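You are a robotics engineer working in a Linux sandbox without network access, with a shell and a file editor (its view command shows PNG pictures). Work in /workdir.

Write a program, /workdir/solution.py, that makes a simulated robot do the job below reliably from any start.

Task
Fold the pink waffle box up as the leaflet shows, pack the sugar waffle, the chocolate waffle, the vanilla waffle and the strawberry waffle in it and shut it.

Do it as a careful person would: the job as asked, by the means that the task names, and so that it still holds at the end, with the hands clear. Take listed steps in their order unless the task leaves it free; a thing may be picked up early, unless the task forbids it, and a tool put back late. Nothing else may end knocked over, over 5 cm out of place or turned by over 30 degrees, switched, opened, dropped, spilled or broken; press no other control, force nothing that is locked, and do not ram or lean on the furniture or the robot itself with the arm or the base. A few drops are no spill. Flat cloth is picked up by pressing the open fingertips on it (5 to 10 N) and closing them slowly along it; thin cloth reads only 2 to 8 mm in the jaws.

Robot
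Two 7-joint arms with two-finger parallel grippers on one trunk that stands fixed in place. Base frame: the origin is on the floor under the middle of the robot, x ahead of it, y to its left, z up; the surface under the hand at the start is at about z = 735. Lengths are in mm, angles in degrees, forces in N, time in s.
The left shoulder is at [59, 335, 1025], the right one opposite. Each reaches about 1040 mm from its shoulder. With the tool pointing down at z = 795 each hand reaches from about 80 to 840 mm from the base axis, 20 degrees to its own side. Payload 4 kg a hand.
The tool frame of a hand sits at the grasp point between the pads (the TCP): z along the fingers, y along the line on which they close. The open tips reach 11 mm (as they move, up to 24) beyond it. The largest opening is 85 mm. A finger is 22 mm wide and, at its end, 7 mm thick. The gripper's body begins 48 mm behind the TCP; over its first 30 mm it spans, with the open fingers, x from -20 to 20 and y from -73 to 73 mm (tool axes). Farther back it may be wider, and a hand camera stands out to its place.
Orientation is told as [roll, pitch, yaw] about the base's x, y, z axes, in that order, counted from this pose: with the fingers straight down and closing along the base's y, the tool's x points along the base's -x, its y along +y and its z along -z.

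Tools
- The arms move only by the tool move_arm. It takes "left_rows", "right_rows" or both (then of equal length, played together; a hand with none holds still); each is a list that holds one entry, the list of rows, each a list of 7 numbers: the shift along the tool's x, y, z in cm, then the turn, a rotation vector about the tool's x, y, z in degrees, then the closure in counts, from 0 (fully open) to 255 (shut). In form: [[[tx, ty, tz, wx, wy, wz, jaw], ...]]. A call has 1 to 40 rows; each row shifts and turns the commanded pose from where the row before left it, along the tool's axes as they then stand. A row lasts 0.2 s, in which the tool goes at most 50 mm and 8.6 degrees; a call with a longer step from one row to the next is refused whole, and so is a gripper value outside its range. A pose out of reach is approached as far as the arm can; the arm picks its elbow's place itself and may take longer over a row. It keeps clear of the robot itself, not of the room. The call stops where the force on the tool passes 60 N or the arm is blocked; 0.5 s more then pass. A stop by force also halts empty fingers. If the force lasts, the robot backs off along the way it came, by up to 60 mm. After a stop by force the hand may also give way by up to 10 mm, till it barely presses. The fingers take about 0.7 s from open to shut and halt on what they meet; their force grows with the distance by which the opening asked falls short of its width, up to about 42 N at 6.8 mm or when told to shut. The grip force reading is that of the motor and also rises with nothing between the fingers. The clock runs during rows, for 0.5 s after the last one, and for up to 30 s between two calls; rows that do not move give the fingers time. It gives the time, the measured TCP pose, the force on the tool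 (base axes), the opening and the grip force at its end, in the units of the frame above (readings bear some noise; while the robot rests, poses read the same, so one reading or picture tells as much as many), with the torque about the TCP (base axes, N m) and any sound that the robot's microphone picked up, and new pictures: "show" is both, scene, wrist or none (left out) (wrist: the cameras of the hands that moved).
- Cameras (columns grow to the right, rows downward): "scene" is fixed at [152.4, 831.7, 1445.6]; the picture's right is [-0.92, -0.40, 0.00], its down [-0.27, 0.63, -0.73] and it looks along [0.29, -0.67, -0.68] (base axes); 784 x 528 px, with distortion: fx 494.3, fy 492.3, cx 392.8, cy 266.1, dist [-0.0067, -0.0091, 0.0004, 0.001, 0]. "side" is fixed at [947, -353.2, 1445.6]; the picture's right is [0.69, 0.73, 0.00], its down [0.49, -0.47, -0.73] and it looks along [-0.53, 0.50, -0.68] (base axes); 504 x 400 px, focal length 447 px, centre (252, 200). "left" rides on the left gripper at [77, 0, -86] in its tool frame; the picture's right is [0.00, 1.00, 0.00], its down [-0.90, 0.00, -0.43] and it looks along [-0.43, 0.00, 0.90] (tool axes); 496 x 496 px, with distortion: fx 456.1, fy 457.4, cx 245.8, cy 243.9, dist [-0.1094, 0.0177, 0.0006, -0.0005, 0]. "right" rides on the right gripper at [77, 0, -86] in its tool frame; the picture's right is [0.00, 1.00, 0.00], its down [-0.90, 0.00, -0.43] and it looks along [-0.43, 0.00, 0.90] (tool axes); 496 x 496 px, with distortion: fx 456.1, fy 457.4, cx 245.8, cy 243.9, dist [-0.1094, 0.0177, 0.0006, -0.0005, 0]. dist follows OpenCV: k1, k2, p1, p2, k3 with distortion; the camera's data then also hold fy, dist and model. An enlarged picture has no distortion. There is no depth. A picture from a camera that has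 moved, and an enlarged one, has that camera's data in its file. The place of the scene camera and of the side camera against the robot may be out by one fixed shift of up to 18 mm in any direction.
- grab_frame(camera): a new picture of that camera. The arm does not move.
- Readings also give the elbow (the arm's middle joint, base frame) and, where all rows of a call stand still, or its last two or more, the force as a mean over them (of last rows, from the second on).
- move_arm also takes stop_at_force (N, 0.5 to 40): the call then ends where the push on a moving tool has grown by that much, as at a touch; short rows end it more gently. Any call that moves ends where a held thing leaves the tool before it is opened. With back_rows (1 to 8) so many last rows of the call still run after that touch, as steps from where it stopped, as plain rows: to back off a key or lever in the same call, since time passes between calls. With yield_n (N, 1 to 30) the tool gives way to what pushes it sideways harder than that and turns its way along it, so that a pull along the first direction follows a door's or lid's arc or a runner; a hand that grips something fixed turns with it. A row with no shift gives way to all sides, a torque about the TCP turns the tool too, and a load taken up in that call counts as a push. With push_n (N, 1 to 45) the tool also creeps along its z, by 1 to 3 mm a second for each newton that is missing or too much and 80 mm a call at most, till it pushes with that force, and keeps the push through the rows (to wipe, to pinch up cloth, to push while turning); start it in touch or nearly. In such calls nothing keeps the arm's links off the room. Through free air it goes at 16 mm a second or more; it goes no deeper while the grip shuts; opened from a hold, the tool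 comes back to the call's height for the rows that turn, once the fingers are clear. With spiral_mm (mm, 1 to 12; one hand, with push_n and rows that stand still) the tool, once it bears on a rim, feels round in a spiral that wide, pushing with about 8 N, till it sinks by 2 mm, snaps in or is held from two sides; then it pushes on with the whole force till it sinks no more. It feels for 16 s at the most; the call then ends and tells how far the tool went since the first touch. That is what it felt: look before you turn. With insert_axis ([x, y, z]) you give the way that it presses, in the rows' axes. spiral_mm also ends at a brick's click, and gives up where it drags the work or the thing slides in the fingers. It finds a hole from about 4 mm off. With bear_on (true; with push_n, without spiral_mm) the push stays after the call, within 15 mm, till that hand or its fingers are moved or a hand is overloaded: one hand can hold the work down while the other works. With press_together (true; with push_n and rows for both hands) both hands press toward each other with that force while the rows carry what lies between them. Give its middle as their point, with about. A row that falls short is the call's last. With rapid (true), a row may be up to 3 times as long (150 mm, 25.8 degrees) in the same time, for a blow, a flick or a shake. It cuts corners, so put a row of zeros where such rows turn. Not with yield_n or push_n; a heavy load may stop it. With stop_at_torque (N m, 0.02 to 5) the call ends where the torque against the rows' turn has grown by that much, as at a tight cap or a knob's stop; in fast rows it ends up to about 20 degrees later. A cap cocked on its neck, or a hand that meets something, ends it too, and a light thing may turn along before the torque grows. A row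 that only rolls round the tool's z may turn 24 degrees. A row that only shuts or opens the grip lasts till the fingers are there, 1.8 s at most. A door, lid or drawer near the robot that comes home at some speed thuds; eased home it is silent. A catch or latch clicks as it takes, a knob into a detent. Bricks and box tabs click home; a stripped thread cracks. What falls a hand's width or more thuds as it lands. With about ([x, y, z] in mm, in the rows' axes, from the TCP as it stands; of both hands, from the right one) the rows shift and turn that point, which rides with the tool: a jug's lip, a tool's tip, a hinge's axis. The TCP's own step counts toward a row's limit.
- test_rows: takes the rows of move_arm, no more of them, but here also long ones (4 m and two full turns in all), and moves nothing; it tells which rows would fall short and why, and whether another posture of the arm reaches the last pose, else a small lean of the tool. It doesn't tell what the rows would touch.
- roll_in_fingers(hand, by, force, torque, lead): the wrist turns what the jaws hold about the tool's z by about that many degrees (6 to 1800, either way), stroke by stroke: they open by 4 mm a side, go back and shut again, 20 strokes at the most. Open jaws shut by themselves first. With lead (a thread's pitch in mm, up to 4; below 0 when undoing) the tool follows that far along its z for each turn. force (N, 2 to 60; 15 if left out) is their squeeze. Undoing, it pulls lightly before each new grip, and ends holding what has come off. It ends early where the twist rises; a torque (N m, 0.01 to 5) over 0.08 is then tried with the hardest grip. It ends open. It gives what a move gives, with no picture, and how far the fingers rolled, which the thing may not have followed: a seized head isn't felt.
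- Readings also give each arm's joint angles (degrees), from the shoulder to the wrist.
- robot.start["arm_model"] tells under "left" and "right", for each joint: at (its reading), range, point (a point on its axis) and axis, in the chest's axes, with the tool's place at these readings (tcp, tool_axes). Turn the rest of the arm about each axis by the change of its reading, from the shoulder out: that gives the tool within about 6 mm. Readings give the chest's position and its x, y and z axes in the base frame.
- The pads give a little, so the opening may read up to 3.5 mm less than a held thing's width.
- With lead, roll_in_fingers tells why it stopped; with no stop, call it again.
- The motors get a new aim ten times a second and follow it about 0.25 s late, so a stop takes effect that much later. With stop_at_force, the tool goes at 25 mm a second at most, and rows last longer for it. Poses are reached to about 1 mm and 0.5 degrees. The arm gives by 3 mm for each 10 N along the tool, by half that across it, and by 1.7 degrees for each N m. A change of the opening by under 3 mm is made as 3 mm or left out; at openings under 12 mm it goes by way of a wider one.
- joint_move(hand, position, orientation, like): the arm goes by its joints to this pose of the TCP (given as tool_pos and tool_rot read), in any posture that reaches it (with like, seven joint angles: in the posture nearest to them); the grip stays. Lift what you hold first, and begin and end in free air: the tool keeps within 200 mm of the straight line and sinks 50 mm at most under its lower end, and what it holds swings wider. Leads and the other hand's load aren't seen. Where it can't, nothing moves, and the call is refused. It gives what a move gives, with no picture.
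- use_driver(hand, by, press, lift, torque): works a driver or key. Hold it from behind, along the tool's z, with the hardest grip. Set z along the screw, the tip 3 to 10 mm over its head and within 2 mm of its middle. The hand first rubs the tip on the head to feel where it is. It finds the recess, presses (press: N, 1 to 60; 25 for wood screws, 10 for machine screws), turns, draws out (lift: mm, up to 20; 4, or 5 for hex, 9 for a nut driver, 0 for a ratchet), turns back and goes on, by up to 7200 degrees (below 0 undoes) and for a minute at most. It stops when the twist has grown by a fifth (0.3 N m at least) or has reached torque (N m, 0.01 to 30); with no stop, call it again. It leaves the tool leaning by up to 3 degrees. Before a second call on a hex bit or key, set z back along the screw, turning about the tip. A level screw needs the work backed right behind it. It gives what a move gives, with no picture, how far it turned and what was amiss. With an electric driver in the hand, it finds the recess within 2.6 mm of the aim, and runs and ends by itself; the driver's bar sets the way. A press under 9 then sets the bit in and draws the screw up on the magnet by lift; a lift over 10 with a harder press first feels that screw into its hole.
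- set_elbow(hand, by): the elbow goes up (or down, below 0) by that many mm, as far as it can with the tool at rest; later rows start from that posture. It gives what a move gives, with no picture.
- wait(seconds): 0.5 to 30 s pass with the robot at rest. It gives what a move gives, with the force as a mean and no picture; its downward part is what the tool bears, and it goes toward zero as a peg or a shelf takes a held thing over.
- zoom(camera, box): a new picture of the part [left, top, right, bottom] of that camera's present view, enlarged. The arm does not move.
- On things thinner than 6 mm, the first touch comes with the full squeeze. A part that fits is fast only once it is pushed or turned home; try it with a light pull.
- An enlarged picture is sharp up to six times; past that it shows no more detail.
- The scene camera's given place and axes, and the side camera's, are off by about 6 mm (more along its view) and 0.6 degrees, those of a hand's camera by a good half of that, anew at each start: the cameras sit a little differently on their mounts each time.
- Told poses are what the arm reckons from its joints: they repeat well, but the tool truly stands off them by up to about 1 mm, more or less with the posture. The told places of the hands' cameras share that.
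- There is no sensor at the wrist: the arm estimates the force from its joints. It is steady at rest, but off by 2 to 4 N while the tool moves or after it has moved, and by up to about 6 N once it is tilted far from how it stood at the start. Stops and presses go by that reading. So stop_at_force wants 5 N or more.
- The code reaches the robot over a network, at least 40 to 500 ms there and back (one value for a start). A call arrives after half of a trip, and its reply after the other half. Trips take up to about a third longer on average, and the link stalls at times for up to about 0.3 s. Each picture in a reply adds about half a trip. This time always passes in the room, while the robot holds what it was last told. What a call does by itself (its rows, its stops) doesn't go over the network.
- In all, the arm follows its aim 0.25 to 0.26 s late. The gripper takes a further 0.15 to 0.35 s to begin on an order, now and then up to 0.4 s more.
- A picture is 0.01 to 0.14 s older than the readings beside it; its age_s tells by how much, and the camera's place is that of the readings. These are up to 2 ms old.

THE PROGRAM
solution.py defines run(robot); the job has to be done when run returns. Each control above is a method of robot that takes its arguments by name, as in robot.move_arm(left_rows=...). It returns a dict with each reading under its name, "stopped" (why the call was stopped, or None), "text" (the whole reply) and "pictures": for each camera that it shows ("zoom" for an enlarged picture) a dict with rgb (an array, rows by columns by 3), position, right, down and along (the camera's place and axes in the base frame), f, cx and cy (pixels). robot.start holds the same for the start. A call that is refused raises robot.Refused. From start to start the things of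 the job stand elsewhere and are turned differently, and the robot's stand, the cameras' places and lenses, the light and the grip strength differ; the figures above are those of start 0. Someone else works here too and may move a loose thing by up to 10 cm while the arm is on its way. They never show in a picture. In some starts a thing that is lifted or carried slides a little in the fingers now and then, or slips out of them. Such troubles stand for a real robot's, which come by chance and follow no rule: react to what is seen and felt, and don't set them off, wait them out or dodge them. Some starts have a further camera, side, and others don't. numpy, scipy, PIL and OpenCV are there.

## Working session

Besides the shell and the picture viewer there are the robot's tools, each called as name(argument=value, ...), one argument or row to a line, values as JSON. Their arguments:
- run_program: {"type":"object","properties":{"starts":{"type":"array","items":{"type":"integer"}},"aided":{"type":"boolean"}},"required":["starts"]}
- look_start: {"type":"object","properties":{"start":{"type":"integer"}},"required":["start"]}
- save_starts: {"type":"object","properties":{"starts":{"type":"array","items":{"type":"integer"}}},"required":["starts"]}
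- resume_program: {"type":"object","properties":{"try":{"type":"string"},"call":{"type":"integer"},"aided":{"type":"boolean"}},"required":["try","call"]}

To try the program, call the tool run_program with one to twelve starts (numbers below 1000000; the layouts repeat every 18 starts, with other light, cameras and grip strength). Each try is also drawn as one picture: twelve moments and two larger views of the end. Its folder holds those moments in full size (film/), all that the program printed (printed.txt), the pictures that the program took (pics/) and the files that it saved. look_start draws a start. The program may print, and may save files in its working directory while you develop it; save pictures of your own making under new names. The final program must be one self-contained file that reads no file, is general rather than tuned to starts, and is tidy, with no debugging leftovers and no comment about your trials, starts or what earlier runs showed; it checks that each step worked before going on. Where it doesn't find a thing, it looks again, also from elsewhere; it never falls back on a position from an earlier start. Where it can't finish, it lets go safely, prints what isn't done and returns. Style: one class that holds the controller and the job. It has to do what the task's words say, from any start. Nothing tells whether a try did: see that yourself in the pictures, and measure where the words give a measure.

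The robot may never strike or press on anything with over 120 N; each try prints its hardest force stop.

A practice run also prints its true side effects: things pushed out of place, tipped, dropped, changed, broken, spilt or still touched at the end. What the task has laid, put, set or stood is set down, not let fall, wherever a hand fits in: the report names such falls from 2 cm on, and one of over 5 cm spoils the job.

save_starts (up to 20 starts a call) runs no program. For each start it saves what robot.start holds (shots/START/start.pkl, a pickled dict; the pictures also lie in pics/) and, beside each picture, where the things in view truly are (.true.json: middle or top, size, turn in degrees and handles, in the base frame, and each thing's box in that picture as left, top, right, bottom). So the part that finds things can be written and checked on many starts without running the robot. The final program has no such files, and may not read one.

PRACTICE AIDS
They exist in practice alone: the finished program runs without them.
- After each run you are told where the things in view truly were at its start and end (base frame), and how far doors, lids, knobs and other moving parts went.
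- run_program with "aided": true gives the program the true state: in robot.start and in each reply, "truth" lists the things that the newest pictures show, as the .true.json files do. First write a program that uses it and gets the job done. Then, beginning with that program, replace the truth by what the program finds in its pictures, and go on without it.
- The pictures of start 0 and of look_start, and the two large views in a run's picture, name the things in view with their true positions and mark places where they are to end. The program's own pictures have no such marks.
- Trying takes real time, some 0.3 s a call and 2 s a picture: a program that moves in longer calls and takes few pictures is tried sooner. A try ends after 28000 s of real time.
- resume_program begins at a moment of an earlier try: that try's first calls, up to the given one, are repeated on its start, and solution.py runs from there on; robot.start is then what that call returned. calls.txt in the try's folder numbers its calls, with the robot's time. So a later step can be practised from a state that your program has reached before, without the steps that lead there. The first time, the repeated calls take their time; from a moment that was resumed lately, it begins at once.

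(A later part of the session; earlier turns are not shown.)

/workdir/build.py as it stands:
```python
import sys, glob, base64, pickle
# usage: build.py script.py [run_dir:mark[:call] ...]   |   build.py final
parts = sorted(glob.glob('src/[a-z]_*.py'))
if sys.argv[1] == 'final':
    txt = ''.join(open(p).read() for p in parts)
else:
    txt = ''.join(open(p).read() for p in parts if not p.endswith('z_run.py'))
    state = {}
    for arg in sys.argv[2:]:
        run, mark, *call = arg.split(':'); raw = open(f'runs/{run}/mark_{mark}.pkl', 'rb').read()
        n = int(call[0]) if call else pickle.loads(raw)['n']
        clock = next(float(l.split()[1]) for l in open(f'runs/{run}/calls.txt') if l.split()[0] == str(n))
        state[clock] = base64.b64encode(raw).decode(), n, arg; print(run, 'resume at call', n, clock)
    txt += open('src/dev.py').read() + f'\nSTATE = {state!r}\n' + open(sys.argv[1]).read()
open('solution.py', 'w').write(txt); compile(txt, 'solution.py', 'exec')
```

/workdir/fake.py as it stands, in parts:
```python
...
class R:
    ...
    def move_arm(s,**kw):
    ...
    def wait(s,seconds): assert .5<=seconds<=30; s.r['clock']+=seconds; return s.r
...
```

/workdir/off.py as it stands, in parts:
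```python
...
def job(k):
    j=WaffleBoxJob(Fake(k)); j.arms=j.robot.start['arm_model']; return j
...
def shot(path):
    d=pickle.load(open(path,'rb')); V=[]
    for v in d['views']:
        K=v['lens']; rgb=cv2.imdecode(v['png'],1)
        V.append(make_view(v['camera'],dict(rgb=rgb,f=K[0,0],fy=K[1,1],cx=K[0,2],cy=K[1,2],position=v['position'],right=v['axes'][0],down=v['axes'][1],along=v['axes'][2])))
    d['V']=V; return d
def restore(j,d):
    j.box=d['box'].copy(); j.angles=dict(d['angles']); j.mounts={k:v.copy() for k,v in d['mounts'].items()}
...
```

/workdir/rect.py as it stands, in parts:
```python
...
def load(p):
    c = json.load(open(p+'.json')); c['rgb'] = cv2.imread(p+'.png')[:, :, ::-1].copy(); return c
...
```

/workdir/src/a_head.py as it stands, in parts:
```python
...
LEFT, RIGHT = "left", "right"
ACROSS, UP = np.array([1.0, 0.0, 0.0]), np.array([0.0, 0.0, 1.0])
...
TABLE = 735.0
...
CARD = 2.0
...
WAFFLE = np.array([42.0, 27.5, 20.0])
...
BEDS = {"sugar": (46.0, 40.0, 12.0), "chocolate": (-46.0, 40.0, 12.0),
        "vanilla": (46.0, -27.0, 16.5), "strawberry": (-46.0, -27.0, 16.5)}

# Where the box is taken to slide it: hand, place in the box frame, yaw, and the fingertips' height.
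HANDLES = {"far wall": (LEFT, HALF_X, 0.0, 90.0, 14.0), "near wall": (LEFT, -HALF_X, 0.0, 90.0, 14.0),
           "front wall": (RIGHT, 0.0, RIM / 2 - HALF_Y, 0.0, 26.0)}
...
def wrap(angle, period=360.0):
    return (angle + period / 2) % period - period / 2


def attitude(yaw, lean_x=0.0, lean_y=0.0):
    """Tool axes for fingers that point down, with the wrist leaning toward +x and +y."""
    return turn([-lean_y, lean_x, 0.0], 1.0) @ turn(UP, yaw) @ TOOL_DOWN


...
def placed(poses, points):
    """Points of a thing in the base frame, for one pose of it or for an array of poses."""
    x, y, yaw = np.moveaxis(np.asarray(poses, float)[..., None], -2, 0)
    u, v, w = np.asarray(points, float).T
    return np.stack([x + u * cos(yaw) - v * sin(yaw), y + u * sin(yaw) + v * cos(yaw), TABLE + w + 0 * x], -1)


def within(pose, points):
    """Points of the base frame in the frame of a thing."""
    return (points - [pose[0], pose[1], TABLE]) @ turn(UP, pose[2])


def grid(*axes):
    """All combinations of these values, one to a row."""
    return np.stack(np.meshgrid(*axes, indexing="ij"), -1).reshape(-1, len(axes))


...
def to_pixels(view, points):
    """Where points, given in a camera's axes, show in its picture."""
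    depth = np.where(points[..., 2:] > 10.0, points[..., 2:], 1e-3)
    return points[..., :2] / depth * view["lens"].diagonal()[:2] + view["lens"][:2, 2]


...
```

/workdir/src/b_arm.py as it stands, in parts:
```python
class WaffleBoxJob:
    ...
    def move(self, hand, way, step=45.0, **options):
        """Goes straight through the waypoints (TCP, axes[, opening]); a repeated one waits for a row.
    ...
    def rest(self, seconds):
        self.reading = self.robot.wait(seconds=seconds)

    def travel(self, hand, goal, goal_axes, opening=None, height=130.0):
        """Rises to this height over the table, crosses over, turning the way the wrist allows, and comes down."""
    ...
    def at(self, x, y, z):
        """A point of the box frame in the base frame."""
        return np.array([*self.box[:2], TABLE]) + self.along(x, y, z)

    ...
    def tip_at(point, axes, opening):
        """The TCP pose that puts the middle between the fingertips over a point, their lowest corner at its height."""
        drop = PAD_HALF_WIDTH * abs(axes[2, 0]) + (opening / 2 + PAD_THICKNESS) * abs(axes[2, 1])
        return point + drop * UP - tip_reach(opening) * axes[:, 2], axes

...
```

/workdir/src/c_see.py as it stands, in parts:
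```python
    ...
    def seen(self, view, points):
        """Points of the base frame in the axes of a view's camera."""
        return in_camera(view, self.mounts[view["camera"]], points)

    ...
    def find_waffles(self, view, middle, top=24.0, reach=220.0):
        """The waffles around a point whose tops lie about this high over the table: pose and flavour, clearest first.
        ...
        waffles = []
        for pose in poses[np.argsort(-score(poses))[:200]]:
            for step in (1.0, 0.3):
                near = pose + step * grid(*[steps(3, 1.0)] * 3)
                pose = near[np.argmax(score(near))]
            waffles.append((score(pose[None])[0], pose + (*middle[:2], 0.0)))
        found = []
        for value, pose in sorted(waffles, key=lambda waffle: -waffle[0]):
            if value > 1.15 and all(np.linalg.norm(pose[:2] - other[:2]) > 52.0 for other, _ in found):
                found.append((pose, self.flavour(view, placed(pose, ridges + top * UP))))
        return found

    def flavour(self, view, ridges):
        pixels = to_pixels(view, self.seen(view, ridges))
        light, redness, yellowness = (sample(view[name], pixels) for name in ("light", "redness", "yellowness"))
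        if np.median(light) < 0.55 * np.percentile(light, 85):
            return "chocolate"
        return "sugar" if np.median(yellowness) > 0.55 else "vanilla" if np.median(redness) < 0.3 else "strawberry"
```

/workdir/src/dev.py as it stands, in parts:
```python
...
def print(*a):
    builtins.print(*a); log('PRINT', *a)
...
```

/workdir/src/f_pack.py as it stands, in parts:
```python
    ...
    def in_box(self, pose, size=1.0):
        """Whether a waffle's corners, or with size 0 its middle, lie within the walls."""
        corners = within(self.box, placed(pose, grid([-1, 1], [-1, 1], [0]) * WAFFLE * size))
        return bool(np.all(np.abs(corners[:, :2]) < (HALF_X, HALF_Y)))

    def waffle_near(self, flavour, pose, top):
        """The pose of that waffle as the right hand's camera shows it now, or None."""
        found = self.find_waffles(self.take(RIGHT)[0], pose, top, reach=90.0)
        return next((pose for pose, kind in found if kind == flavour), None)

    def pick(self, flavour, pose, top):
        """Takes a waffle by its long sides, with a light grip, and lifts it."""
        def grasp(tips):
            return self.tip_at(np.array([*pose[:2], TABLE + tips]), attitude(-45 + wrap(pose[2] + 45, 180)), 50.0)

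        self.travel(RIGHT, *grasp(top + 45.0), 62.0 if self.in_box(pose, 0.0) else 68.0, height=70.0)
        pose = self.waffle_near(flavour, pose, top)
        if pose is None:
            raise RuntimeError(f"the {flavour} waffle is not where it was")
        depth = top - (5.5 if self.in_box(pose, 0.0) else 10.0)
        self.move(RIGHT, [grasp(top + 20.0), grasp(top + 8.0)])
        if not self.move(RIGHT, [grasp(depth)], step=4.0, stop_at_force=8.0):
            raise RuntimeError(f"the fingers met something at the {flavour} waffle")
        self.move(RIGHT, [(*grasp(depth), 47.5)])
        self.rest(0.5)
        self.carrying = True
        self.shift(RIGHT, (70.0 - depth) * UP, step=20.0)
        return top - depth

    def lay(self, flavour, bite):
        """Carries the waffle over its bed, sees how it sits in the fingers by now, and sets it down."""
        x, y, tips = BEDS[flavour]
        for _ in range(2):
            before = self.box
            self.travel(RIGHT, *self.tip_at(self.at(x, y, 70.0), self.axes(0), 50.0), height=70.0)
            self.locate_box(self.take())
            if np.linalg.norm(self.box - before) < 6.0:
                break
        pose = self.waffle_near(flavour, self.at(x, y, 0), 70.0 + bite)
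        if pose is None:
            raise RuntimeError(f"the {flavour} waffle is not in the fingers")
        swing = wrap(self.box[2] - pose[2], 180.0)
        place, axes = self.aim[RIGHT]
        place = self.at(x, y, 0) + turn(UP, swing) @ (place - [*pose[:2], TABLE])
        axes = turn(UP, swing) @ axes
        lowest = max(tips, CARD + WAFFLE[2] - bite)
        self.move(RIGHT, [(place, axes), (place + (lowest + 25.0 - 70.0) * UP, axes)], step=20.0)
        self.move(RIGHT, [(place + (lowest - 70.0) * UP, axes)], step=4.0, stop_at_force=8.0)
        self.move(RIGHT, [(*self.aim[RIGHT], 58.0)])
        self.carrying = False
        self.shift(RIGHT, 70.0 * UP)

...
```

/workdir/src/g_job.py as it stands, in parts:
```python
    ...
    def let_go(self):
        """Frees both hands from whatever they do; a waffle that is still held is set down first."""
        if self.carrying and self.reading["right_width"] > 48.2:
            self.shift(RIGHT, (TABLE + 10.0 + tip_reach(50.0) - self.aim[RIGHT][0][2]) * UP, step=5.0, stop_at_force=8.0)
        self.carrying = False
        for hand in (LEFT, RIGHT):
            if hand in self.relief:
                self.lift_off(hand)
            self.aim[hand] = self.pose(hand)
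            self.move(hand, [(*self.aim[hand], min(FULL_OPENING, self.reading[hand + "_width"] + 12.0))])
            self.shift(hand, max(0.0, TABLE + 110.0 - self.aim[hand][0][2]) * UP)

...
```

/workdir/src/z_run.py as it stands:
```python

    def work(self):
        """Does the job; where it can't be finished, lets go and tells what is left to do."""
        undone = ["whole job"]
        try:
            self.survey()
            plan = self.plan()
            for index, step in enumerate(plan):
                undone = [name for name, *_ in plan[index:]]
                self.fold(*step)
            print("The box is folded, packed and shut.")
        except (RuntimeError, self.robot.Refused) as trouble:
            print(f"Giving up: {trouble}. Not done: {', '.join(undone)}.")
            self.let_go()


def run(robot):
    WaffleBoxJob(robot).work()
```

```bash
cd /workdir; awk '/^### 304 /,/^### 307 /' runs/037_start116/texts.txt | grep -vE "left_|elbow|chest|joint" | cut -c1-260; grep -E "^#3(1[5-9]|2[0-2]) " runs/037_start124/log.txt | cut -c1-150; for r in runs/037_*; do echo $r $(awk '/MARK back wall/{f=1} /MARK packing/{f=0} f' $r/log.txt | grep -E " r tip" | grep -oE "w[0-9.]+ g[0-9.]+" | awk '{g=substr($2,2); if (g+0>1) printf "%s/%s ", substr($1,2), g}'); done; ls runs/037_start116 | grep -v shot_
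```

```text
### 304 move_arm
clock: 490.8
right_tool_pos: [497.1, -219.6, 771.0]
right_tool_rot: [-0.1, -0.2, -41.9]
right_wrist_force: [0.2, -1.8, 2.7]
right_mean force: [0.42, -1.53, 0.35]
right_torque: [0.27, 0.22, -0.02]
right_width: 44.0
right_gripper_force: 12.8
### 305 wait
clock: 491.8
right_tool_pos: [497.1, -219.8, 769.6]
right_tool_rot: [-0.2, -0.2, -41.9]
right_wrist_force: [-0.2, -2.7, 0.1]
right_mean force: [0.01, -2.12, 0.08]
right_torque: [0.38, 0.16, 0.04]
right_width: 51.2
right_gripper_force: 0.8
### 306 move_arm
clock: 493.3
right_tool_pos: [496.9, -219.5, 826.6]
right_tool_rot: [0.1, 0.1, -41.9]
right_wrist_force: [1.1, -1.4, -1.3]
right_torque: [0.35, 0.24, -0.1]
right_width: 57.7
right_gripper_force: 0.0
stopped in row 3 (right hand): the held thing left the tool; the commanded pose is now the measured one
### 307 move_arm
#316 579s r tip [  -9.8 -250.5  219.8] lag [-0.   0.4  0.7] att [-90   0 -25] F [-1.9  0.7 -0.8] w85.2 g0.2 q [-37  34 -58 100   5  54  74] gap569 
#318 584s r tip [ -59.2 -274.2   72. ] lag [-0.4 -0.2  1.2] att [8 0 0] F [-0.8  0.6  0.5] w68.3 g0.0 q [-21  45 -58 114  51  51 123] gap549 
#320 586s r tip [ -60.3 -272.4   35.5] lag [-0.   0.   0.7] att [8 0 0] F [-0.4  1.  -1. ] w68.3 g0.2 q [-18  48 -53 116  56  46 118] gap548 
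#321 588s r tip [ -59.4 -272.1   22.9] lag [-0.9 -0.3 -4.7] att [8 0 0] F [-0.1  0.5  0. ] w68.3 g0.2 q [-17  49 -52 116  58  45 117] gap547 touch
#322 588s l tip [ -0.1 224.8 239.9] lag [ 0.1 -0.   0. ] att [90  0 25] F [0.3 0.3 1. ] w85.2 g0.2 q [-13  22  -2  96 -25  69 112] gap548 
runs/037_start108 51.6/8.4 53.2/1.9 49.2/3.4 48.8/2.9 48.8/3.0 48.8/2.9 49.2/3.0 47.2/6.8 47.2/6.5 47.2/5.9 47.2/6.1 47.2/6.6 50.9/11.3 51.1/1.5 49.2/6.1 48.8/3.3 48.4/4.2 48.4/3.4 48.4/3.8 48.4/3.7 49.2/8.0 52.8/10.8 52.4/9.7 48.8/5.6 55.6/1.5 47.2/6.5 46.8/6.1 46.8/6.0 46.8/6.2 47.2/5.8 48.0/5.0 47.2/5.7 47.2/5.5 47.2/5.3 47.2/6.2 49.2/6.1 48.4/3.3 48.4/3.0 48.4/3.0 48.4/2.9 48.4/3.5 51.1/2.0 49.6/6.5 49.6/7.3 52.0/9.7 47.2/5.2 47.2/5.4 47.2/5.1 47.2/5.0 47.2/5.3
runs/037_start109
runs/037_start110
runs/037_start111 8.0/37.0 8.0/37.0 48.6/3.2 48.6/2.1 48.6/2.4 48.6/2.8 48.6/2.8 48.6/2.4 48.6/2.7 48.6/2.2 48.6/2.5 48.6/2.3 48.6/2.7 48.6/3.3 47.2/6.5 47.2/6.2 47.2/6.5 47.2/6.2 47.2/6.5 48.6/2.3 48.6/2.6 48.6/2.5 48.6/2.2 48.6/2.0 48.6/2.6
runs/037_start112
runs/037_start113
runs/037_start115 48.7/3.3 48.7/2.6 48.7/2.6 48.7/2.9 48.7/3.0 49.3/3.5 48.7/2.2 48.7/3.4 48.7/3.0 48.7/3.0 48.7/2.8 48.7/2.9 48.7/2.1 48.7/2.7 48.7/2.7 48.7/3.1 48.7/3.2 47.6/5.0 47.6/4.5 47.6/4.1 47.6/4.3 47.6/4.4
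runs/037_start116 44.0/12.8 49.3/3.6 48.7/2.4 48.7/2.5 48.7/2.6 48.7/3.3 46.5/5.4 46.5/5.1 46.5/5.2 46.5/5.5 46.8/5.5 49.6/6.7 49.6/3.4 47.9/2.6 47.9/2.1 47.9/2.8 47.9/2.6 47.9/2.5 48.4/4.2 47.9/3.2 47.9/3.2 47.9/2.9 47.9/3.5 47.9/3.2 46.5/5.9 46.5/5.1 46.5/4.8 46.5/4.5 46.5/5.5
runs/037_start119 49.1/2.7 52.5/8.1 48.7/2.8 48.7/2.3 48.7/2.5 48.7/3.0 48.7/2.6 48.7/3.5 48.3/3.1 48.3/3.1 48.3/2.4 48.3/2.8 48.3/3.3 48.1/4.9 48.1/4.3 48.1/5.1 48.1/4.3 48.1/4.5 47.7/5.5 47.7/5.1 47.7/5.3 47.7/5.3 47.7/4.5
runs/037_start120 49.2/3.0 48.5/2.9 48.5/2.8 48.5/2.2 48.5/2.1 48.5/2.6 48.8/1.9 48.8/1.9 48.8/1.5 48.8/2.1 48.8/2.4 48.8/2.0 48.1/5.2 47.7/4.7 47.7/5.0 47.7/5.1 47.7/4.6 48.8/2.1 48.8/1.4 48.5/1.6 48.5/1.3 48.5/1.5
runs/037_start123 49.5/3.1 49.5/3.1 49.5/2.7 49.5/2.5 49.5/3.1 49.5/2.6 49.5/2.6 49.5/2.6 49.5/2.3 49.5/2.9 49.5/3.0 49.5/3.1 49.5/3.2 49.5/3.0 49.5/2.8 49.5/3.1 49.5/2.8 49.5/3.0 49.5/2.7 49.5/2.8
runs/037_start124 47.9/4.2 47.9/3.2 47.9/3.4 47.9/3.5 47.9/4.2 48.5/3.9 48.5/3.3 48.5/3.3 48.5/3.3 48.5/2.8 48.8/3.5 48.5/3.0 48.5/3.2 48.5/3.8 48.5/2.9 47.9/3.8 47.9/3.1 47.9/3.4 47.9/3.8 47.9/3.5
calls.txt
film
film.png
log.txt
mark_back_ears.pkl
mark_back_wall.pkl
mark_far_wall.pkl
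mark_far_wing.pkl
mark_flap.pkl
mark_front_ears.pkl
mark_front_wall.pkl
mark_lid.pkl
mark_near_wall.pkl
mark_near_wing.pkl
mark_packing.pkl
mark_survey.pkl
pics
printed.txt
solution.py
texts.txt
```

```bash
cd /workdir; awk '/MARK back wall/{f=1} /MARK packing/{f=0} f' runs/037_start108/log.txt | grep -E " r tip|PRINT|waffles|HEARD" | sed -E 's/ q \[[^]]*\] gap[0-9]+//; s/lag \[[^]]*\] //' | awk '/w4[0-9]|w5[0-7]|PRINT|HEARD/' | cut -c1-170 | head -70
```

```text
#312 537s r tip [   4.4 -335.9   13.5] att [-37   0   0] F [0.7 0.4 0.5] w51.6 g8.4 STOP stopped in row 1 (right hand): the held thing left the tool; the commanded pose i
#313 538s r tip [   4.3 -335.7   14.5] att [-37   0   0] F [ 0.9  1.5 -0.2] w53.2 g1.9 STOP stopped in row 1 (right hand): the held thing left the tool; the commanded pos
#314 539s r tip [   4.5 -335.8   14.2] att [-37   0   0] F [1.3 1.1 1. ] w49.2 g3.4 
#316 542s r tip [   5.4 -335.4   70.3] att [-37   0   0] F [-0.5  0.9 -1.8] w48.8 g2.9 
#317 544s r tip [46.2 40.1 69.9] att [0 0 0] F [ 1.3  1.9 -0.8] w48.8 g3.0 
#323 548s r tip [47.6 39.1 36.9] att [0 0 0] F [ 0.7  1.4 -0.7] w48.8 g2.9 
#324 550s r tip [48.3 39.2 12.7] att [0 0 0] F [2.2 1.7 0.7] w49.2 g3.0 
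#326 552s r tip [47.5 39.1 83.2] att [0 0 0] F [ 0.7  1.2 -0.2] w57.6 g0.0 
#335 567s r tip [  53.  -276.3   13.9] att [-42   0   0] F [-0.1  0.4  3.1] w47.2 g6.8 
#337 569s r tip [  52.9 -276.7   69.7] att [-42   0   0] F [-1.  -0.8 -2.5] w47.2 g6.5 
#338 572s r tip [-46.2  39.8  69.4] att [0 0 0] F [-0.   1.5 -0.2] w47.2 g5.9 
#344 576s r tip [-43.4  39.1  36.7] att [-1  0  0] F [ 0.7  0.4 -0.4] w47.2 g6.1 
#345 578s r tip [-43.7  39.2  12.3] att [-1  0  0] F [-1.6  0.4  1.1] w47.2 g6.6 
#358 598s r tip [-45.1  39.   15.7] att [-1  0  0] F [1.5 1.1 0.9] w50.9 g11.3 STOP stopped in row 1 (right hand): the held thing left the tool; the commanded pose is now
#359 600s r tip [-45.2  39.   16.7] att [-1  0  0] F [ 0.6  1.6 -0.4] w51.6 g1.0 STOP stopped in row 1 (right hand): the held thing left the tool; the commanded pose is n
#361 602s r tip [-45.   38.7  16.4] att [-1  0  0] F [ 0.6  0.3 -0.7] w51.1 g1.5 STOP stopped in row 1 (right hand): the held thing left the tool; the commanded pose is n
#362 604s r tip [-44.8  38.9  16.1] att [-1  0  0] F [0.3 1.  0. ] w49.2 g6.1 STOP stopped in row 1 (right hand): the held thing left the tool; the commanded pose is now 
#363 605s r tip [-44.8  38.9  16.1] att [-1  0  0] F [ 0.3  1.2 -0.5] w48.8 g3.3 
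#365 607s r tip [-44.7  39.   69.8] att [-1  0  0] F [ 1.6  1.1 -1.9] w48.4 g4.2 
#366 608s r tip [-45.8  40.3  69.8] att [0 0 0] F [1.2 1.  0. ] w48.4 g3.4 
#372 612s r tip [-45.7  38.7  41. ] att [0 0 0] F [-0.1  1.2  0.5] w48.4 g3.8 
#373 614s r tip [-45.8  38.   16.2] att [0 0 0] F [-0.1  1.1 -1.3] w48.4 g3.7 
#386 636s r tip [-45.7  38.   15.5] att [0 0 0] F [ 0.5  1.1 -0.8] w49.2 g8.0 STOP stopped in row 1 (right hand): the held thing left the tool; the commanded pose is now 
#387 637s r tip [-45.6  38.1  17.6] att [0 0 0] F [-0.1  0.8  0. ] w52.8 g10.8 STOP stopped in row 1 (right hand): the held thing left the tool; the commanded pose is now
#388 638s r tip [-46.1  37.6  16.8] att [0 0 0] F [ 1.   1.5 -0.3] w52.4 g9.7 STOP stopped in row 1 (right hand): the held thing left the tool; the commanded pose is now 
#389 640s r tip [-46.2  37.7  16. ] att [0 0 0] F [ 0.3  0.6 -0.4] w48.8 g5.6 STOP stopped in row 1 (right hand): the held thing left the tool; the commanded pose is now 
#390 641s r tip [-46.2  37.9  17.7] att [0 0 0] F [ 0.1  1.2 -0.3] w55.6 g1.5 STOP stopped in row 1 (right hand): the held thing left the tool; the commanded pose is now 
#391 642s r tip [-45.8  38.7  16.9] att [0 0 0] F [0.5 0.8 2.4] w47.2 g6.5 
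#393 644s r tip [-46.   38.6  69.8] att [0 0 0] F [ 1.7  0.7 -1.4] w46.8 g6.1 
#394 645s r tip [-45.5  40.4  69.3] att [0 0 0] F [ 0.7  0.5 -1.4] w46.8 g6.0 
#400 649s r tip [-45.8  38.5  40.4] att [0 0 0] F [ 1.6 -0.2 -0.7] w46.8 g6.2 
#401 651s r tip [-45.8  38.6  16.9] att [0 0 0] F [1.1 0.4 0.7] w47.2 g5.8 
#402 652s r tip [-46.   38.5  17.5] att [0 0 0] F [ 0.2  0.9 -1.2] w57.6 g0.1 
#403 653s r tip [-45.9  38.7  88.2] att [0 0 0] F [ 0.2 -0.2  0.4] w57.6 g0.0 
#414 674s r tip [-46.   39.7  17.1] att [0 0 0] F [-0.5  1.4  2.4] w48.0 g5.0 
#416 677s r tip [-45.4  39.5  68.1] att [0 0 0] F [ 0.3  1.5 -0.8] w47.2 g5.7 
#417 678s r tip [-46.6  40.2  68.4] att [0 0 0] F [ 2.   1.7 -1.8] w47.2 g5.5 
#423 682s r tip [-44.1  38.9  39.9] att [0 0 0] F [ 2.3  1.8 -0.8] w47.2 g5.3 
#424 684s r tip [-43.9  39.2  17.2] att [0 0 0] F [ 1.3 -1.1  3.8] w47.2 g6.2 
#435 703s r tip [ -82.3 -263.1   13.2] att [-40   0   0] F [ 1.4  1.1 -0.1] w49.2 g6.1 STOP stopped in row 1 (right hand): the held thing left the tool; the commanded pos
#436 704s r tip [ -83.3 -263.7   13.2] att [-40   0   0] F [ 1.9  1.  -0.3] w48.4 g3.3 
#438 706s r tip [ -83.2 -264.7   70.8] att [-40   0   0] F [ 1.3  2.7 -1.9] w48.4 g3.0 
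#439 708s r tip [ 45.3 -26.1  68.6] att [0 0 0] F [-0.1  1.4 -3. ] w48.4 g3.0 
#445 712s r tip [ 46.4 -28.4  41. ] att [0 0 0] F [ 0.8 -0.1 -0.4] w48.4 g2.9 
#446 714s r tip [ 46.6 -27.9  18.8] att [0 0 0] F [0.4 2.1 3.4] w48.4 g3.5 
#457 733s r tip [ -35.3 -205.1   13.7] att [-36   0   0] F [ 0.7  1.6 -1.1] w51.1 g2.0 STOP stopped in row 1 (right hand): the held thing left the tool; the commanded pos
#458 734s r tip [ -35.1 -205.2   13.8] att [-36   0   0] F [ 0.6  0.4 -0.1] w49.6 g6.5 STOP stopped in row 1 (right hand): the held thing left the tool; the commanded pos
#459 735s r tip [ -35.1 -204.9   13.8] att [-36   0   0] F [1.  0.2 0.9] w49.6 g7.3 STOP stopped in row 1 (right hand): the held thing left the tool; the commanded pose i
#460 737s r tip [ -35.1 -205.    14.6] att [-36   0   0] F [1.4 0.7 0.2] w52.0 g9.7 STOP stopped in row 1 (right hand): the held thing left the tool; the commanded pose i
#461 738s r tip [ -35.5 -204.9   14.5] att [-36   0   0] F [1.1 0.3 1.7] w47.2 g5.2 
#463 740s r tip [ -35.2 -205.3   70.2] att [-36   0   0] F [ 1.2 -0.1 -1.5] w47.2 g5.4 
#464 742s r tip [-46.7 -26.6  69.7] att [0 0 0] F [ 0.7 -0.3 -0.6] w47.2 g5.1 
#470 745s r tip [-44.3 -28.2  41.3] att [-1  0  0] F [ 0.3  0.1 -1.9] w47.2 g5.0 
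#471 748s r tip [-44.1 -27.8  18.6] att [-1  0  0] F [0.5 2.1 3.8] w47.2 g5.3 
#472 749s r tip [-44.2 -28.1  20.5] att [-1  0  0] F [ 1.2  2.3 -0.4] w57.6 g0.0 
#473 750s r tip [-44.3 -28.8  88.5] att [0 0 0] F [-0.2  0.3 -1.4] w57.6 g0.1 
```

```bash
cd /workdir; grep -E "^#3(09|1[0-2]) " runs/037_start108/log.txt | cut -c1-140; awk '/^### 312 /,/^### 315 /' runs/037_start108/texts.txt | grep -vE "left_|elbow|chest|joint|rot|torque" | cut -c1-260
cat > exp.py <<'E'
def script(j):
    j.now = 'packing'; j.opening = {LEFT: 85.0, RIGHT: 68.0}
    def row(o): return [0., 0., 0., 0., 0., 0., int(round(255 * (1 - o / 85)))]
    def go(*os):
        r = j.robot.move_arm(right_rows=[[row(o) for o in os]]); out = [f"{r['right_width']}/{r['right_gripper_force']}{'!' if r['stopped'] else ''}"]
        for _ in range(3):
            r = j.robot.wait(seconds=0.5); out.append(f"{r['right_width']}/{r['right_gripper_force']}")
        return ' '.join(out)
    for k in range(3):
        print('steps', go(58, 58, 54.5, 54.5, 51, 51, 47.5, 47.5, 47.5)); go(68)
    for k in range(3):
        print('two  ', go(56), '|', go(47.5)); go(68)
    for k in range(3):
        print('one  ', go(47.5)); go(68)
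E
python3 build.py exp.py 037_start108:back_wall:311
```

```text
#310 533s r tip [   4.8 -335.6   35.1] lag [-0.2  0.1  1. ] att [-37   0   0] F [1.  1.2 0.1] w68.0 g0.1 q [-10  45 -36 105  37  43  97] gap
#311 534s r tip [   4.2 -335.8   17.5] lag [0.4 0.3 0.6] att [-37   0   0] F [-0.   1.3  0.3] w68.0 g0.1 q [ -9  47 -34 105  38  40  96] gap
#312 537s r tip [   4.4 -335.9   13.5] lag [0.2 0.4 0.8] att [-37   0   0] F [0.7 0.4 0.5] w51.6 g8.4 q [ -9  47 -34 105  39  40  96] gap611
### 312 move_arm
clock: 536.8
right_tool_pos: [493.2, -230.4, 768.6]
right_wrist_force: [0.7, 0.4, 0.5]
right_mean force: [-0.16, 0.94, 1.42]
right_width: 51.6
right_gripper_force: 8.4
stopped in row 1 (right hand): the held thing left the tool; the commanded pose is now the measured one
### 313 move_arm
clock: 538.2
right_tool_pos: [493.1, -230.2, 769.3]
right_wrist_force: [0.9, 1.5, -0.2]
right_width: 53.2
right_gripper_force: 1.9
stopped in row 1 (right hand): the held thing left the tool; the commanded pose is now the measured one
### 314 move_arm
clock: 539.1
right_tool_pos: [493.3, -230.3, 769.7]
right_wrist_force: [1.3, 1.1, 1.0]
right_width: 49.2
right_gripper_force: 3.4
### 315 wait
037_start108 resume at call 311 534.5
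```

resume_program(
  try="037_start108",
  call=311,
  aided=true,
)

```text
start 108: the program ran to its end; ended at 644 s after 84 calls; force stops 0; side effects: none; picture: runs/042_start108/film.png
truly, at the start (base frame, mm): pink waffle box middle [414.0, 246.0, 736.0], turned -14.0 degrees; sugar waffle middle [491.0, -230.0, 749.0], turned -38.0 degrees; pink waffle box inside top [414.0, 248.0, 737.0], turned -14.0 degrees; chocolate waffle middle [540.0, -171.0, 749.0], turned -43.0 degrees; vanilla waffle middle [404.0, -157.0, 749.0], turned -41.0 degrees; strawberry waffle middle [452.0, -98.0, 749.0], turned -37.0 degrees; waffle tray middle [472.0, -164.0, 741.0], turned -130.0 degrees; pink waffle box right side middle [541.0, 214.0, 736.0], turned to 0.0 degrees (shut 90.0, open 0.0); pink waffle box back wall middle [441.0, 353.0, 736.0], turned to -0.0 degrees (shut 90.0, open 0.0); pink waffle box right back ear middle [567.0, 320.0, 736.0], turned to 0.0 degrees (shut 90.0, open 0.0); pink waffle box front wall middle [387.0, 139.0, 736.0], turned to -0.0 degrees (shut 90.0, open 0.0); pink waffle box right front ear middle [513.0, 106.0, 736.0], turned to -0.0 degrees (shut 90.0, open 0.0); pink waffle box wall top middle [380.0, 113.0, 736.0], turned to -0.0 degrees (shut 90.0, open 0.0); pink waffle box left side middle [287.0, 278.0, 736.0], turned to 0.0 degrees (shut 90.0, open 0.0); pink waffle box lid middle [467.0, 455.0, 736.0], turned to 0.0 degrees (shut 90.0, open 0.0); pink waffle box inner wall middle [374.0, 87.0, 736.0], turned to -0.0 degrees (shut 90.0, open 0.0)
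truly, at the end (base frame, mm): pink waffle box middle [491.0, 109.0, 736.0], turned 0.0 degrees; sugar waffle middle [492.0, -229.0, 749.0], turned -37.0 degrees; pink waffle box inside top [491.0, 110.0, 737.0], turned 0.0 degrees; chocolate waffle middle [540.0, -171.0, 749.0], turned -43.0 degrees; vanilla waffle middle [404.0, -157.0, 749.0], turned -41.0 degrees; strawberry waffle middle [452.0, -98.0, 749.0], turned -37.0 degrees; waffle tray middle [472.0, -164.0, 741.0], turned -130.0 degrees; pink waffle box lid flap middle [492.0, 356.0, 888.0], turned to 61.1 degrees (shut 90.0, open 0.0); pink waffle box lid middle [492.0, 296.0, 817.0], turned to -0.3 degrees (shut 90.0, open 0.0); pink waffle box right lid wing middle [594.0, 286.0, 834.0], turned to 90.0 degrees (shut 90.0, open 0.0); pink waffle box left lid wing middle [389.0, 287.0, 834.0], turned to 89.5 degrees (shut 90.0, open 0.0); pink waffle box wall top middle [490.0, -7.0, 777.0], turned to 51.7 degrees (shut 90.0, open 0.0); pink waffle box front wall middle [490.0, 8.0, 755.0], turned to 50.6 degrees (shut 90.0, open 0.0); pink waffle box inner wall middle [490.0, 17.0, 786.0], turned to 60.9 degrees (shut 90.0, open 0.0); pink waffle box back wall middle [491.0, 213.0, 752.0], turned to 38.9 degrees (shut 90.0, open 0.0); pink waffle box right front ear middle [570.0, 23.0, 763.0], turned to 85.1 degrees (shut 90.0, open 0.0)
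truly, parts that move: pink waffle box right side turns from 90 (shut) to 0 (open) degrees: 0 at the start, 0 to 138.6 on the way, 84.7 at the end; pink waffle box back wall turns from 90 (shut) to 0 (open) degrees: -0 at the start, -0.2 to 90.5 on the way, 38.9 at the end; pink waffle box right back ear turns from 90 (shut) to 0 (open) degrees: 0 at the start, -5.9 to 147.1 on the way, 85.5 at the end; pink waffle box front wall turns from 90 (shut) to 0 (open) degrees: -0 at the start, -0 to 90.5 on the way, 50.6 at the end; pink waffle box right front ear turns from 90 (shut) to 0 (open) degrees: -0 at the start, -5.9 to 144.6 on the way, 85.1 at the end; pink waffle box wall top turns from 90 (shut) to 0 (open) degrees: -0 at the start, -0 to 99.5 on the way, 51.7 at the end; pink waffle box left side turns from 90 (shut) to 0 (open) degrees: 0 at the start, 0 to 139.6 on the way, 84.7 at the end; pink waffle box lid turns from 90 (shut) to 0 (open) degrees: 0 at the start, -0.5 to 0.1 on the way, -0.3 at the end
steps 49.9/2.0 55.9/0.0 43.9/13.8 48.0/5.2
steps 50.4/5.3! 49.2/1.9 51.1/8.0 57.6/0.3
steps 47.2/14.4 49.6/4.6 48.8/2.9 48.8/3.4
two   55.6/0.0 55.6/0.0 55.6/0.0 55.6/0.1 | 47.2/5.4 47.2/5.3 47.2/5.6 47.2/5.6
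two   55.9/0.0 55.9/0.1 55.9/0.1 55.9/0.0 | 46.8/5.3 47.2/5.6 47.2/5.6 47.2/5.3
two   56.9/0.0 56.9/0.2 56.9/0.1 56.9/0.1 | 49.2/6.0! 48.4/3.7 48.4/4.5 48.4/4.1
one   49.2/7.8! 57.6/0.9 48.0/0.1 43.6/12.4
one   49.2/3.4 49.2/3.4 49.2/3.3 49.2/3.4
one   47.2/4.7 47.2/4.6 47.2/5.5 47.2/4.2
```

```bash
cd /workdir; cat > exp.py <<'E'
def script(j):
    j.now = 'packing'; j.opening = {LEFT: 85.0, RIGHT: 68.0}
    def row(o): return [0., 0., 0., 0., 0., 0., int(round(255 * (1 - o / 85)))]
    def go(o, n=0):
        r = j.robot.move_arm(right_rows=[[row(o)]]); out = [f"{r['right_width']}/{r['right_gripper_force']}{'!' if r['stopped'] else ''}"]
        for _ in range(n):
            r = j.robot.wait(seconds=0.5); out.append(f"{r['right_width']}/{r['right_gripper_force']}")
        return ' '.join(out)
    for seq in ((56, 47.5), (54, 47.5), (55, 51, 47.5), (56, 49.5), (52, 48.5)):
        for k in range(6):
            print(seq, *[go(o) + ' |' for o in seq[:-1]], go(seq[-1], 2)); go(68)
E
python3 build.py exp.py 037_start108:back_wall:311
```

```text
037_start108 resume at call 311 534.5
```

resume_program(
  try="037_start108",
  call=311,
  aided=false,
)

```text
start 108: the program ran to its end; ended at 744 s after 156 calls; force stops 0; side effects: none; picture: runs/043_start108/film.png
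truly, at the start (base frame, mm): pink waffle box middle [414.0, 246.0, 736.0], turned -14.0 degrees; sugar waffle middle [491.0, -230.0, 749.0], turned -38.0 degrees; pink waffle box inside top [414.0, 248.0, 737.0], turned -14.0 degrees; chocolate waffle middle [540.0, -171.0, 749.0], turned -43.0 degrees; vanilla waffle middle [404.0, -157.0, 749.0], turned -41.0 degrees; strawberry waffle middle [452.0, -98.0, 749.0], turned -37.0 degrees; waffle tray middle [472.0, -164.0, 741.0], turned -130.0 degrees; pink waffle box right side middle [541.0, 214.0, 736.0], turned to 0.0 degrees (shut 90.0, open 0.0); pink waffle box back wall middle [441.0, 353.0, 736.0], turned to -0.0 degrees (shut 90.0, open 0.0); pink waffle box right back ear middle [567.0, 320.0, 736.0], turned to 0.0 degrees (shut 90.0, open 0.0); pink waffle box front wall middle [387.0, 139.0, 736.0], turned to -0.0 degrees (shut 90.0, open 0.0); pink waffle box right front ear middle [513.0, 106.0, 736.0], turned to -0.0 degrees (shut 90.0, open 0.0); pink waffle box wall top middle [380.0, 113.0, 736.0], turned to -0.0 degrees (shut 90.0, open 0.0); pink waffle box left side middle [287.0, 278.0, 736.0], turned to 0.0 degrees (shut 90.0, open 0.0); pink waffle box lid middle [467.0, 455.0, 736.0], turned to 0.0 degrees (shut 90.0, open 0.0); pink waffle box inner wall middle [374.0, 87.0, 736.0], turned to -0.0 degrees (shut 90.0, open 0.0)
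truly, at the end (base frame, mm): pink waffle box middle [491.0, 109.0, 736.0], turned 0.0 degrees; sugar waffle middle [496.0, -229.0, 749.0], turned -36.0 degrees; pink waffle box inside top [491.0, 110.0, 737.0], turned 0.0 degrees; chocolate waffle middle [541.0, -170.0, 749.0], turned -43.0 degrees; vanilla waffle middle [404.0, -157.0, 749.0], turned -41.0 degrees; strawberry waffle middle [452.0, -98.0, 749.0], turned -37.0 degrees; waffle tray middle [472.0, -164.0, 741.0], turned -130.0 degrees; pink waffle box lid flap middle [492.0, 356.0, 888.0], turned to 61.1 degrees (shut 90.0, open 0.0); pink waffle box lid middle [492.0, 296.0, 817.0], turned to -0.3 degrees (shut 90.0, open 0.0); pink waffle box right lid wing middle [594.0, 286.0, 834.0], turned to 90.0 degrees (shut 90.0, open 0.0); pink waffle box left lid wing middle [389.0, 287.0, 834.0], turned to 89.5 degrees (shut 90.0, open 0.0); pink waffle box front wall middle [490.0, 8.0, 755.0], turned to 50.6 degrees (shut 90.0, open 0.0); pink waffle box inner wall middle [490.0, 17.0, 786.0], turned to 60.9 degrees (shut 90.0, open 0.0); pink waffle box right front ear middle [570.0, 23.0, 763.0], turned to 85.1 degrees (shut 90.0, open 0.0); pink waffle box back wall middle [491.0, 213.0, 752.0], turned to 38.9 degrees (shut 90.0, open 0.0); pink waffle box left front ear middle [411.0, 24.0, 763.0], turned to 85.2 degrees (shut 90.0, open 0.0)
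truly, parts that move: pink waffle box right side turns from 90 (shut) to 0 (open) degrees: 0 at the start, 0 to 0 on the way, 0 at the end; pink waffle box back wall turns from 90 (shut) to 0 (open) degrees: -0 at the start, -0 to 38.9 on the way, 38.9 at the end; pink waffle box right back ear turns from 90 (shut) to 0 (open) degrees: 0 at the start, 0 to 0 on the way, 0 at the end; pink waffle box front wall turns from 90 (shut) to 0 (open) degrees: -0 at the start, -0 to 50.6 on the way, 50.6 at the end; pink waffle box right front ear turns from 90 (shut) to 0 (open) degrees: -0 at the start, -0 to 85.1 on the way, 85.1 at the end; pink waffle box wall top turns from 90 (shut) to 0 (open) degrees: -0 at the start, -0 to -0 on the way, -0 at the end; pink waffle box left side turns from 90 (shut) to 0 (open) degrees: 0 at the start, 0 to 0 on the way, 0 at the end; pink waffle box lid turns from 90 (shut) to 0 (open) degrees: 0 at the start, -0.3 to 0 on the way, -0.3 at the end
(56, 47.5) 55.9/0.1 | 55.9/1.2! 43.9/2.8 43.6/13.3
(56, 47.5) 56.4/0.1 | 47.2/5.3 47.2/5.5 47.2/5.3
(56, 47.5) 55.9/0.1 | 47.2/5.4 47.2/5.5 47.2/5.8
(56, 47.5) 55.6/0.1 | 47.2/5.4 47.2/5.5 47.2/5.5
(56, 47.5) 55.9/0.2 | 51.6/1.0! 49.2/2.8 49.2/2.8
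(56, 47.5) 55.6/0.0 | 48.4/5.8! 49.9/5.0 57.6/0.1
(54, 47.5) 54.4/0.1 | 49.2/3.2 49.2/3.5 49.2/3.3
(54, 47.5) 54.0/0.1 | 46.8/5.3 47.2/5.4 47.2/5.6
(54, 47.5) 53.5/0.8 | 48.0/4.1 48.0/5.0 48.0/4.4
(54, 47.5) 54.8/0.0 | 46.8/21.1 48.4/5.5 50.9/8.0
(54, 47.5) 54.0/0.2 | 47.5/5.4 47.5/4.4 47.5/4.9
(54, 47.5) 54.4/0.0 | 47.5/4.8 47.5/4.4 47.5/4.6
(55, 51, 47.5) 55.2/0.1 | 51.6/0.9! | 49.6/8.2! 57.6/0.0 48.8/2.5
(55, 51, 47.5) 54.8/0.1 | 51.1/1.0 | 48.8/6.3! 50.9/8.3 50.4/0.1
(55, 51, 47.5) 54.8/0.1 | 51.1/1.2 | 49.2/8.0! 50.4/5.2 57.6/0.0
(55, 51, 47.5) 55.6/0.0 | 50.9/2.3 | 49.2/6.5! 52.4/1.8 56.9/0.2
(55, 51, 47.5) 55.6/0.1 | 52.4/0.7! | 48.4/5.6! 48.8/5.1 48.4/3.3
(55, 51, 47.5) 55.2/0.1 | 50.9/1.9 | 52.0/0.0! 57.6/0.1 48.8/3.1
(56, 49.5) 56.9/0.0 | 48.8/4.4 48.8/2.9 48.8/3.7
(56, 49.5) 56.9/0.1 | 50.9/1.8! 50.4/1.9 50.4/1.7
(56, 49.5) 56.4/0.1 | 50.4/1.9 50.4/1.7 50.4/1.5
(56, 49.5) 56.4/0.1 | 48.8/3.1 49.2/3.5 49.2/3.2
(56, 49.5) 55.6/0.1 | 49.6/2.8 49.6/2.7 49.6/2.3
(56, 49.5) 56.4/0.1 | 50.4/2.2 50.4/1.8 50.4/2.4
(52, 48.5) 50.9/1.3 | 49.6/7.3! 50.4/7.5 49.9/1.6
(52, 48.5) 52.4/0.1! | 49.6/2.5 49.6/2.1 49.6/2.8
(52, 48.5) 50.9/1.5 | 49.9/5.5! 58.3/0.0 49.2/0.1
(52, 48.5) 52.4/1.1 | 52.0/5.6! 51.6/0.1 48.8/4.1
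(52, 48.5) 52.4/1.1 | 48.0/4.1 48.0/4.0 48.0/3.9
(52, 48.5) 52.4/0.6 | 48.8/4.5! 49.6/7.1 51.1/6.0
```

```bash
cd /workdir; python3 - <<'E'
p='src/c_see.py'; s=open(p).read()
old='''            if value > 1.15 and all(np.linalg.norm(pose[:2] - other[:2]) > 52.0 for other, _ in found):
                found.append((pose, self.flavour(view, placed(pose, ridges + top * UP))))
'''
new='''            overlaps = any(np.all(np.abs(within(other, placed(pose, pockets))) < WAFFLE, 1).any() for other, _ in found)
            if value > 1.15 and not overlaps:
                found.append((pose, self.flavour(view, placed(pose, ridges + top * UP))))
'''
assert old in s; s=s.replace(old,new); open(p,'w').write(s)
p='src/f_pack.py'; s=open(p).read()
a=s.index('    def pick(self'); b=s.index('    def lay(self')
s=s[:a]+'''    def grip(self):
        """Closes the right hand on a waffle, so that it is held lightly and steadily."""
        place, axes = self.aim[RIGHT]
        opening = 49.5
        for _ in range(6):
            self.move(RIGHT, [(place, axes, 56.0)])
            self.move(RIGHT, [(place, axes, opening)])
            width = self.reading["right_width"]
            self.rest(0.5)
            steady, squeeze = abs(self.reading["right_width"] - width) < 1.0, self.reading["right_gripper_force"]
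            if steady and LIGHT_GRIP[0] < squeeze < LIGHT_GRIP[1]:
                return
            opening += -0.8 if steady and squeeze <= LIGHT_GRIP[0] else 0.5
        raise RuntimeError("the fingers get no hold of the waffle")

    def pick(self, flavour, pose, top):
        """Takes a waffle by its long sides and lifts it; gives how far the fingertips are below its top."""
        def grasp(tips):
            return self.tip_at(np.array([*pose[:2], TABLE + tips]), attitude(-45 + wrap(pose[2] + 45, 180)), 50.0)

        opening, bite = (62.0, 5.5) if self.in_box(pose, 0.0) else (68.0, 10.0)
        self.travel(RIGHT, *grasp(top + 45.0), opening, height=70.0)
        for leeway, way in ((60.0, (20.0, 8.0)), (6.0, (8.0,))):
            before, pose = pose, self.waffle_near(flavour, pose, top)
            if pose is None or np.linalg.norm(pose[:2] - before[:2]) > leeway:
                raise RuntimeError(f"the {flavour} waffle is not where it was")
            self.move(RIGHT, [grasp(top + height) for height in way])
        if not self.move(RIGHT, [grasp(top - bite)], step=4.0, stop_at_force=8.0):
            raise RuntimeError(f"the fingers met something at the {flavour} waffle")
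        self.grip()
        self.carrying = True
        if not self.move(RIGHT, [grasp(CARRYING_HEIGHT)], step=20.0):
            raise RuntimeError(f"the {flavour} waffle has slipped")
        return bite

'''+s[b:]
s=s.replace("self.at(x, y, 70.0), self.axes(0), 50.0), height=70.0)","self.at(x, y, CARRYING_HEIGHT), self.axes(0), 50.0), height=CARRYING_HEIGHT)")
s=s.replace("self.at(x, y, 0), 70.0 + bite)","self.at(x, y, 0), CARRYING_HEIGHT + bite)")
s=s.replace('''        lowest = max(tips, CARD + WAFFLE[2] - bite)
        self.move(RIGHT, [(place, axes), (place + (lowest + 25.0 - 70.0) * UP, axes)], step=20.0)
        self.move(RIGHT, [(place + (lowest - 70.0) * UP, axes)], step=4.0, stop_at_force=8.0)
''','''        down = place + (max(tips, CARD + WAFFLE[2] - bite) - CARRYING_HEIGHT) * UP
        self.move(RIGHT, [(place, axes), (down + 25.0 * UP, axes)], step=20.0)
        self.move(RIGHT, [(down, axes)], step=4.0, stop_at_force=8.0)
''')
open(p,'w').write(s)
p='src/a_head.py'; s=open(p).read()
s=s.replace('''        "vanilla": (46.0, -27.0, 16.5), "strawberry": (-46.0, -27.0, 16.5)}
''','''        "vanilla": (46.0, -27.0, 16.5), "strawberry": (-46.0, -27.0, 16.5)}
CARRYING_HEIGHT = 70.0
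LIGHT_GRIP = (1.5, 6.5)
''')
open(p,'w').write(s)
p='src/g_job.py'; s=open(p).read()
s=s.replace('''self.carrying and self.reading["right_width"] > 48.2:''','''self.carrying and self.reading["right_gripper_force"] > LIGHT_GRIP[0] / 2:''')
open(p,'w').write(s)
E
cat > t13.py <<'E'
from off import *
from multiprocessing import Pool
def one(p):
    d=pickle.load(open(p,'rb'))
    if d['step']!='packing' or len(d['views'])!=1: return None
    d=shot(p); j=job(0); restore(j,d); v=d['V'][0]; T={k.split()[0]:t for k,t in d['truth'].items() if k.endswith(' waffle') and t['n']==d['n']}
    out=[]
    hit=v['position']+v['axes'][2]*(TABLE+24-v['position'][2])/v['axes'][2][2]
    for fl,t in T.items():
        c=np.array(t['centre']); top=c[2]+10-TABLE
        px=to_pixels(v,j.seen(v,placed((*c[:2],t['yaw']),grid([-1,1],[-1,1],[0])*WAFFLE+top*UP)))
        if px.min()<0 or px.max()>495: continue
        F=j.find_waffles(v,c,top,reach=150.)
        m=[(f,np.linalg.norm(q[:2]-c[:2])) for q,f in F if np.linalg.norm(q[:2]-c[:2])<40]
        out.append((p,fl,top,m))
    return out
if __name__=='__main__':
    R=[x for o in Pool(4).map(one, sorted(glob.glob('runs/037_*/shot_0[2-5]*.pkl'))) if o for x in o]
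    bad=[r for r in R if len(r[3])!=1 or r[3][0][0]!=r[1] or r[3][0][1]>4]
    print(len(R),len(bad))
    for b in bad: print(b)
E
time python3 t13.py
```

```text
324 23
('runs/037_start108/shot_0343.pkl', 'sugar', np.float64(22.0), [])
('runs/037_start108/shot_0371.pkl', 'sugar', np.float64(22.0), [])
('runs/037_start108/shot_0399.pkl', 'sugar', np.float64(22.0), [])
('runs/037_start108/shot_0422.pkl', 'sugar', np.float64(22.0), [])
('runs/037_start108/shot_0469.pkl', 'sugar', np.float64(22.0), [])
('runs/037_start108/shot_0469.pkl', 'vanilla', np.float64(22.0), [('chocolate', np.float64(25.244603383693715))])
('runs/037_start111/shot_0426.pkl', 'sugar', np.float64(22.0), [])
('runs/037_start115/shot_0406.pkl', 'sugar', np.float64(22.0), [])
('runs/037_start115/shot_0448.pkl', 'sugar', np.float64(22.0), [])
('runs/037_start115/shot_0448.pkl', 'vanilla', np.float64(22.0), [])
('runs/037_start116/shot_0366.pkl', 'sugar', np.float64(22.0), [])
('runs/037_start116/shot_0391.pkl', 'sugar', np.float64(22.0), [])
('runs/037_start116/shot_0435.pkl', 'sugar', np.float64(22.0), [])
('runs/037_start116/shot_0435.pkl', 'vanilla', np.float64(22.0), [])
('runs/037_start119/shot_0339.pkl', 'sugar', np.float64(22.0), [])
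('runs/037_start119/shot_0381.pkl', 'vanilla', np.float64(22.0), [('chocolate', np.float64(36.95794907729598))])
('runs/037_start123/shot_0309.pkl', 'sugar', np.float64(79.0), [('sugar', np.float64(4.66690475583118))])
('runs/037_start123/shot_0330.pkl', 'sugar', np.float64(22.0), [])
('runs/037_start123/shot_0330.pkl', 'chocolate', np.float64(80.0), [('chocolate', np.float64(4.623851208678769))])
('runs/037_start123/shot_0372.pkl', 'sugar', np.float64(22.0), [])
('runs/037_start123/shot_0372.pkl', 'vanilla', np.float64(22.0), [])
('runs/037_start124/shot_0352.pkl', 'sugar', np.float64(22.0), [])
('runs/037_start124/shot_0452.pkl', 'vanilla', np.float64(22.0), [])
real	0m48.031s
user	1m30.652s
sys	0m1.439s
```

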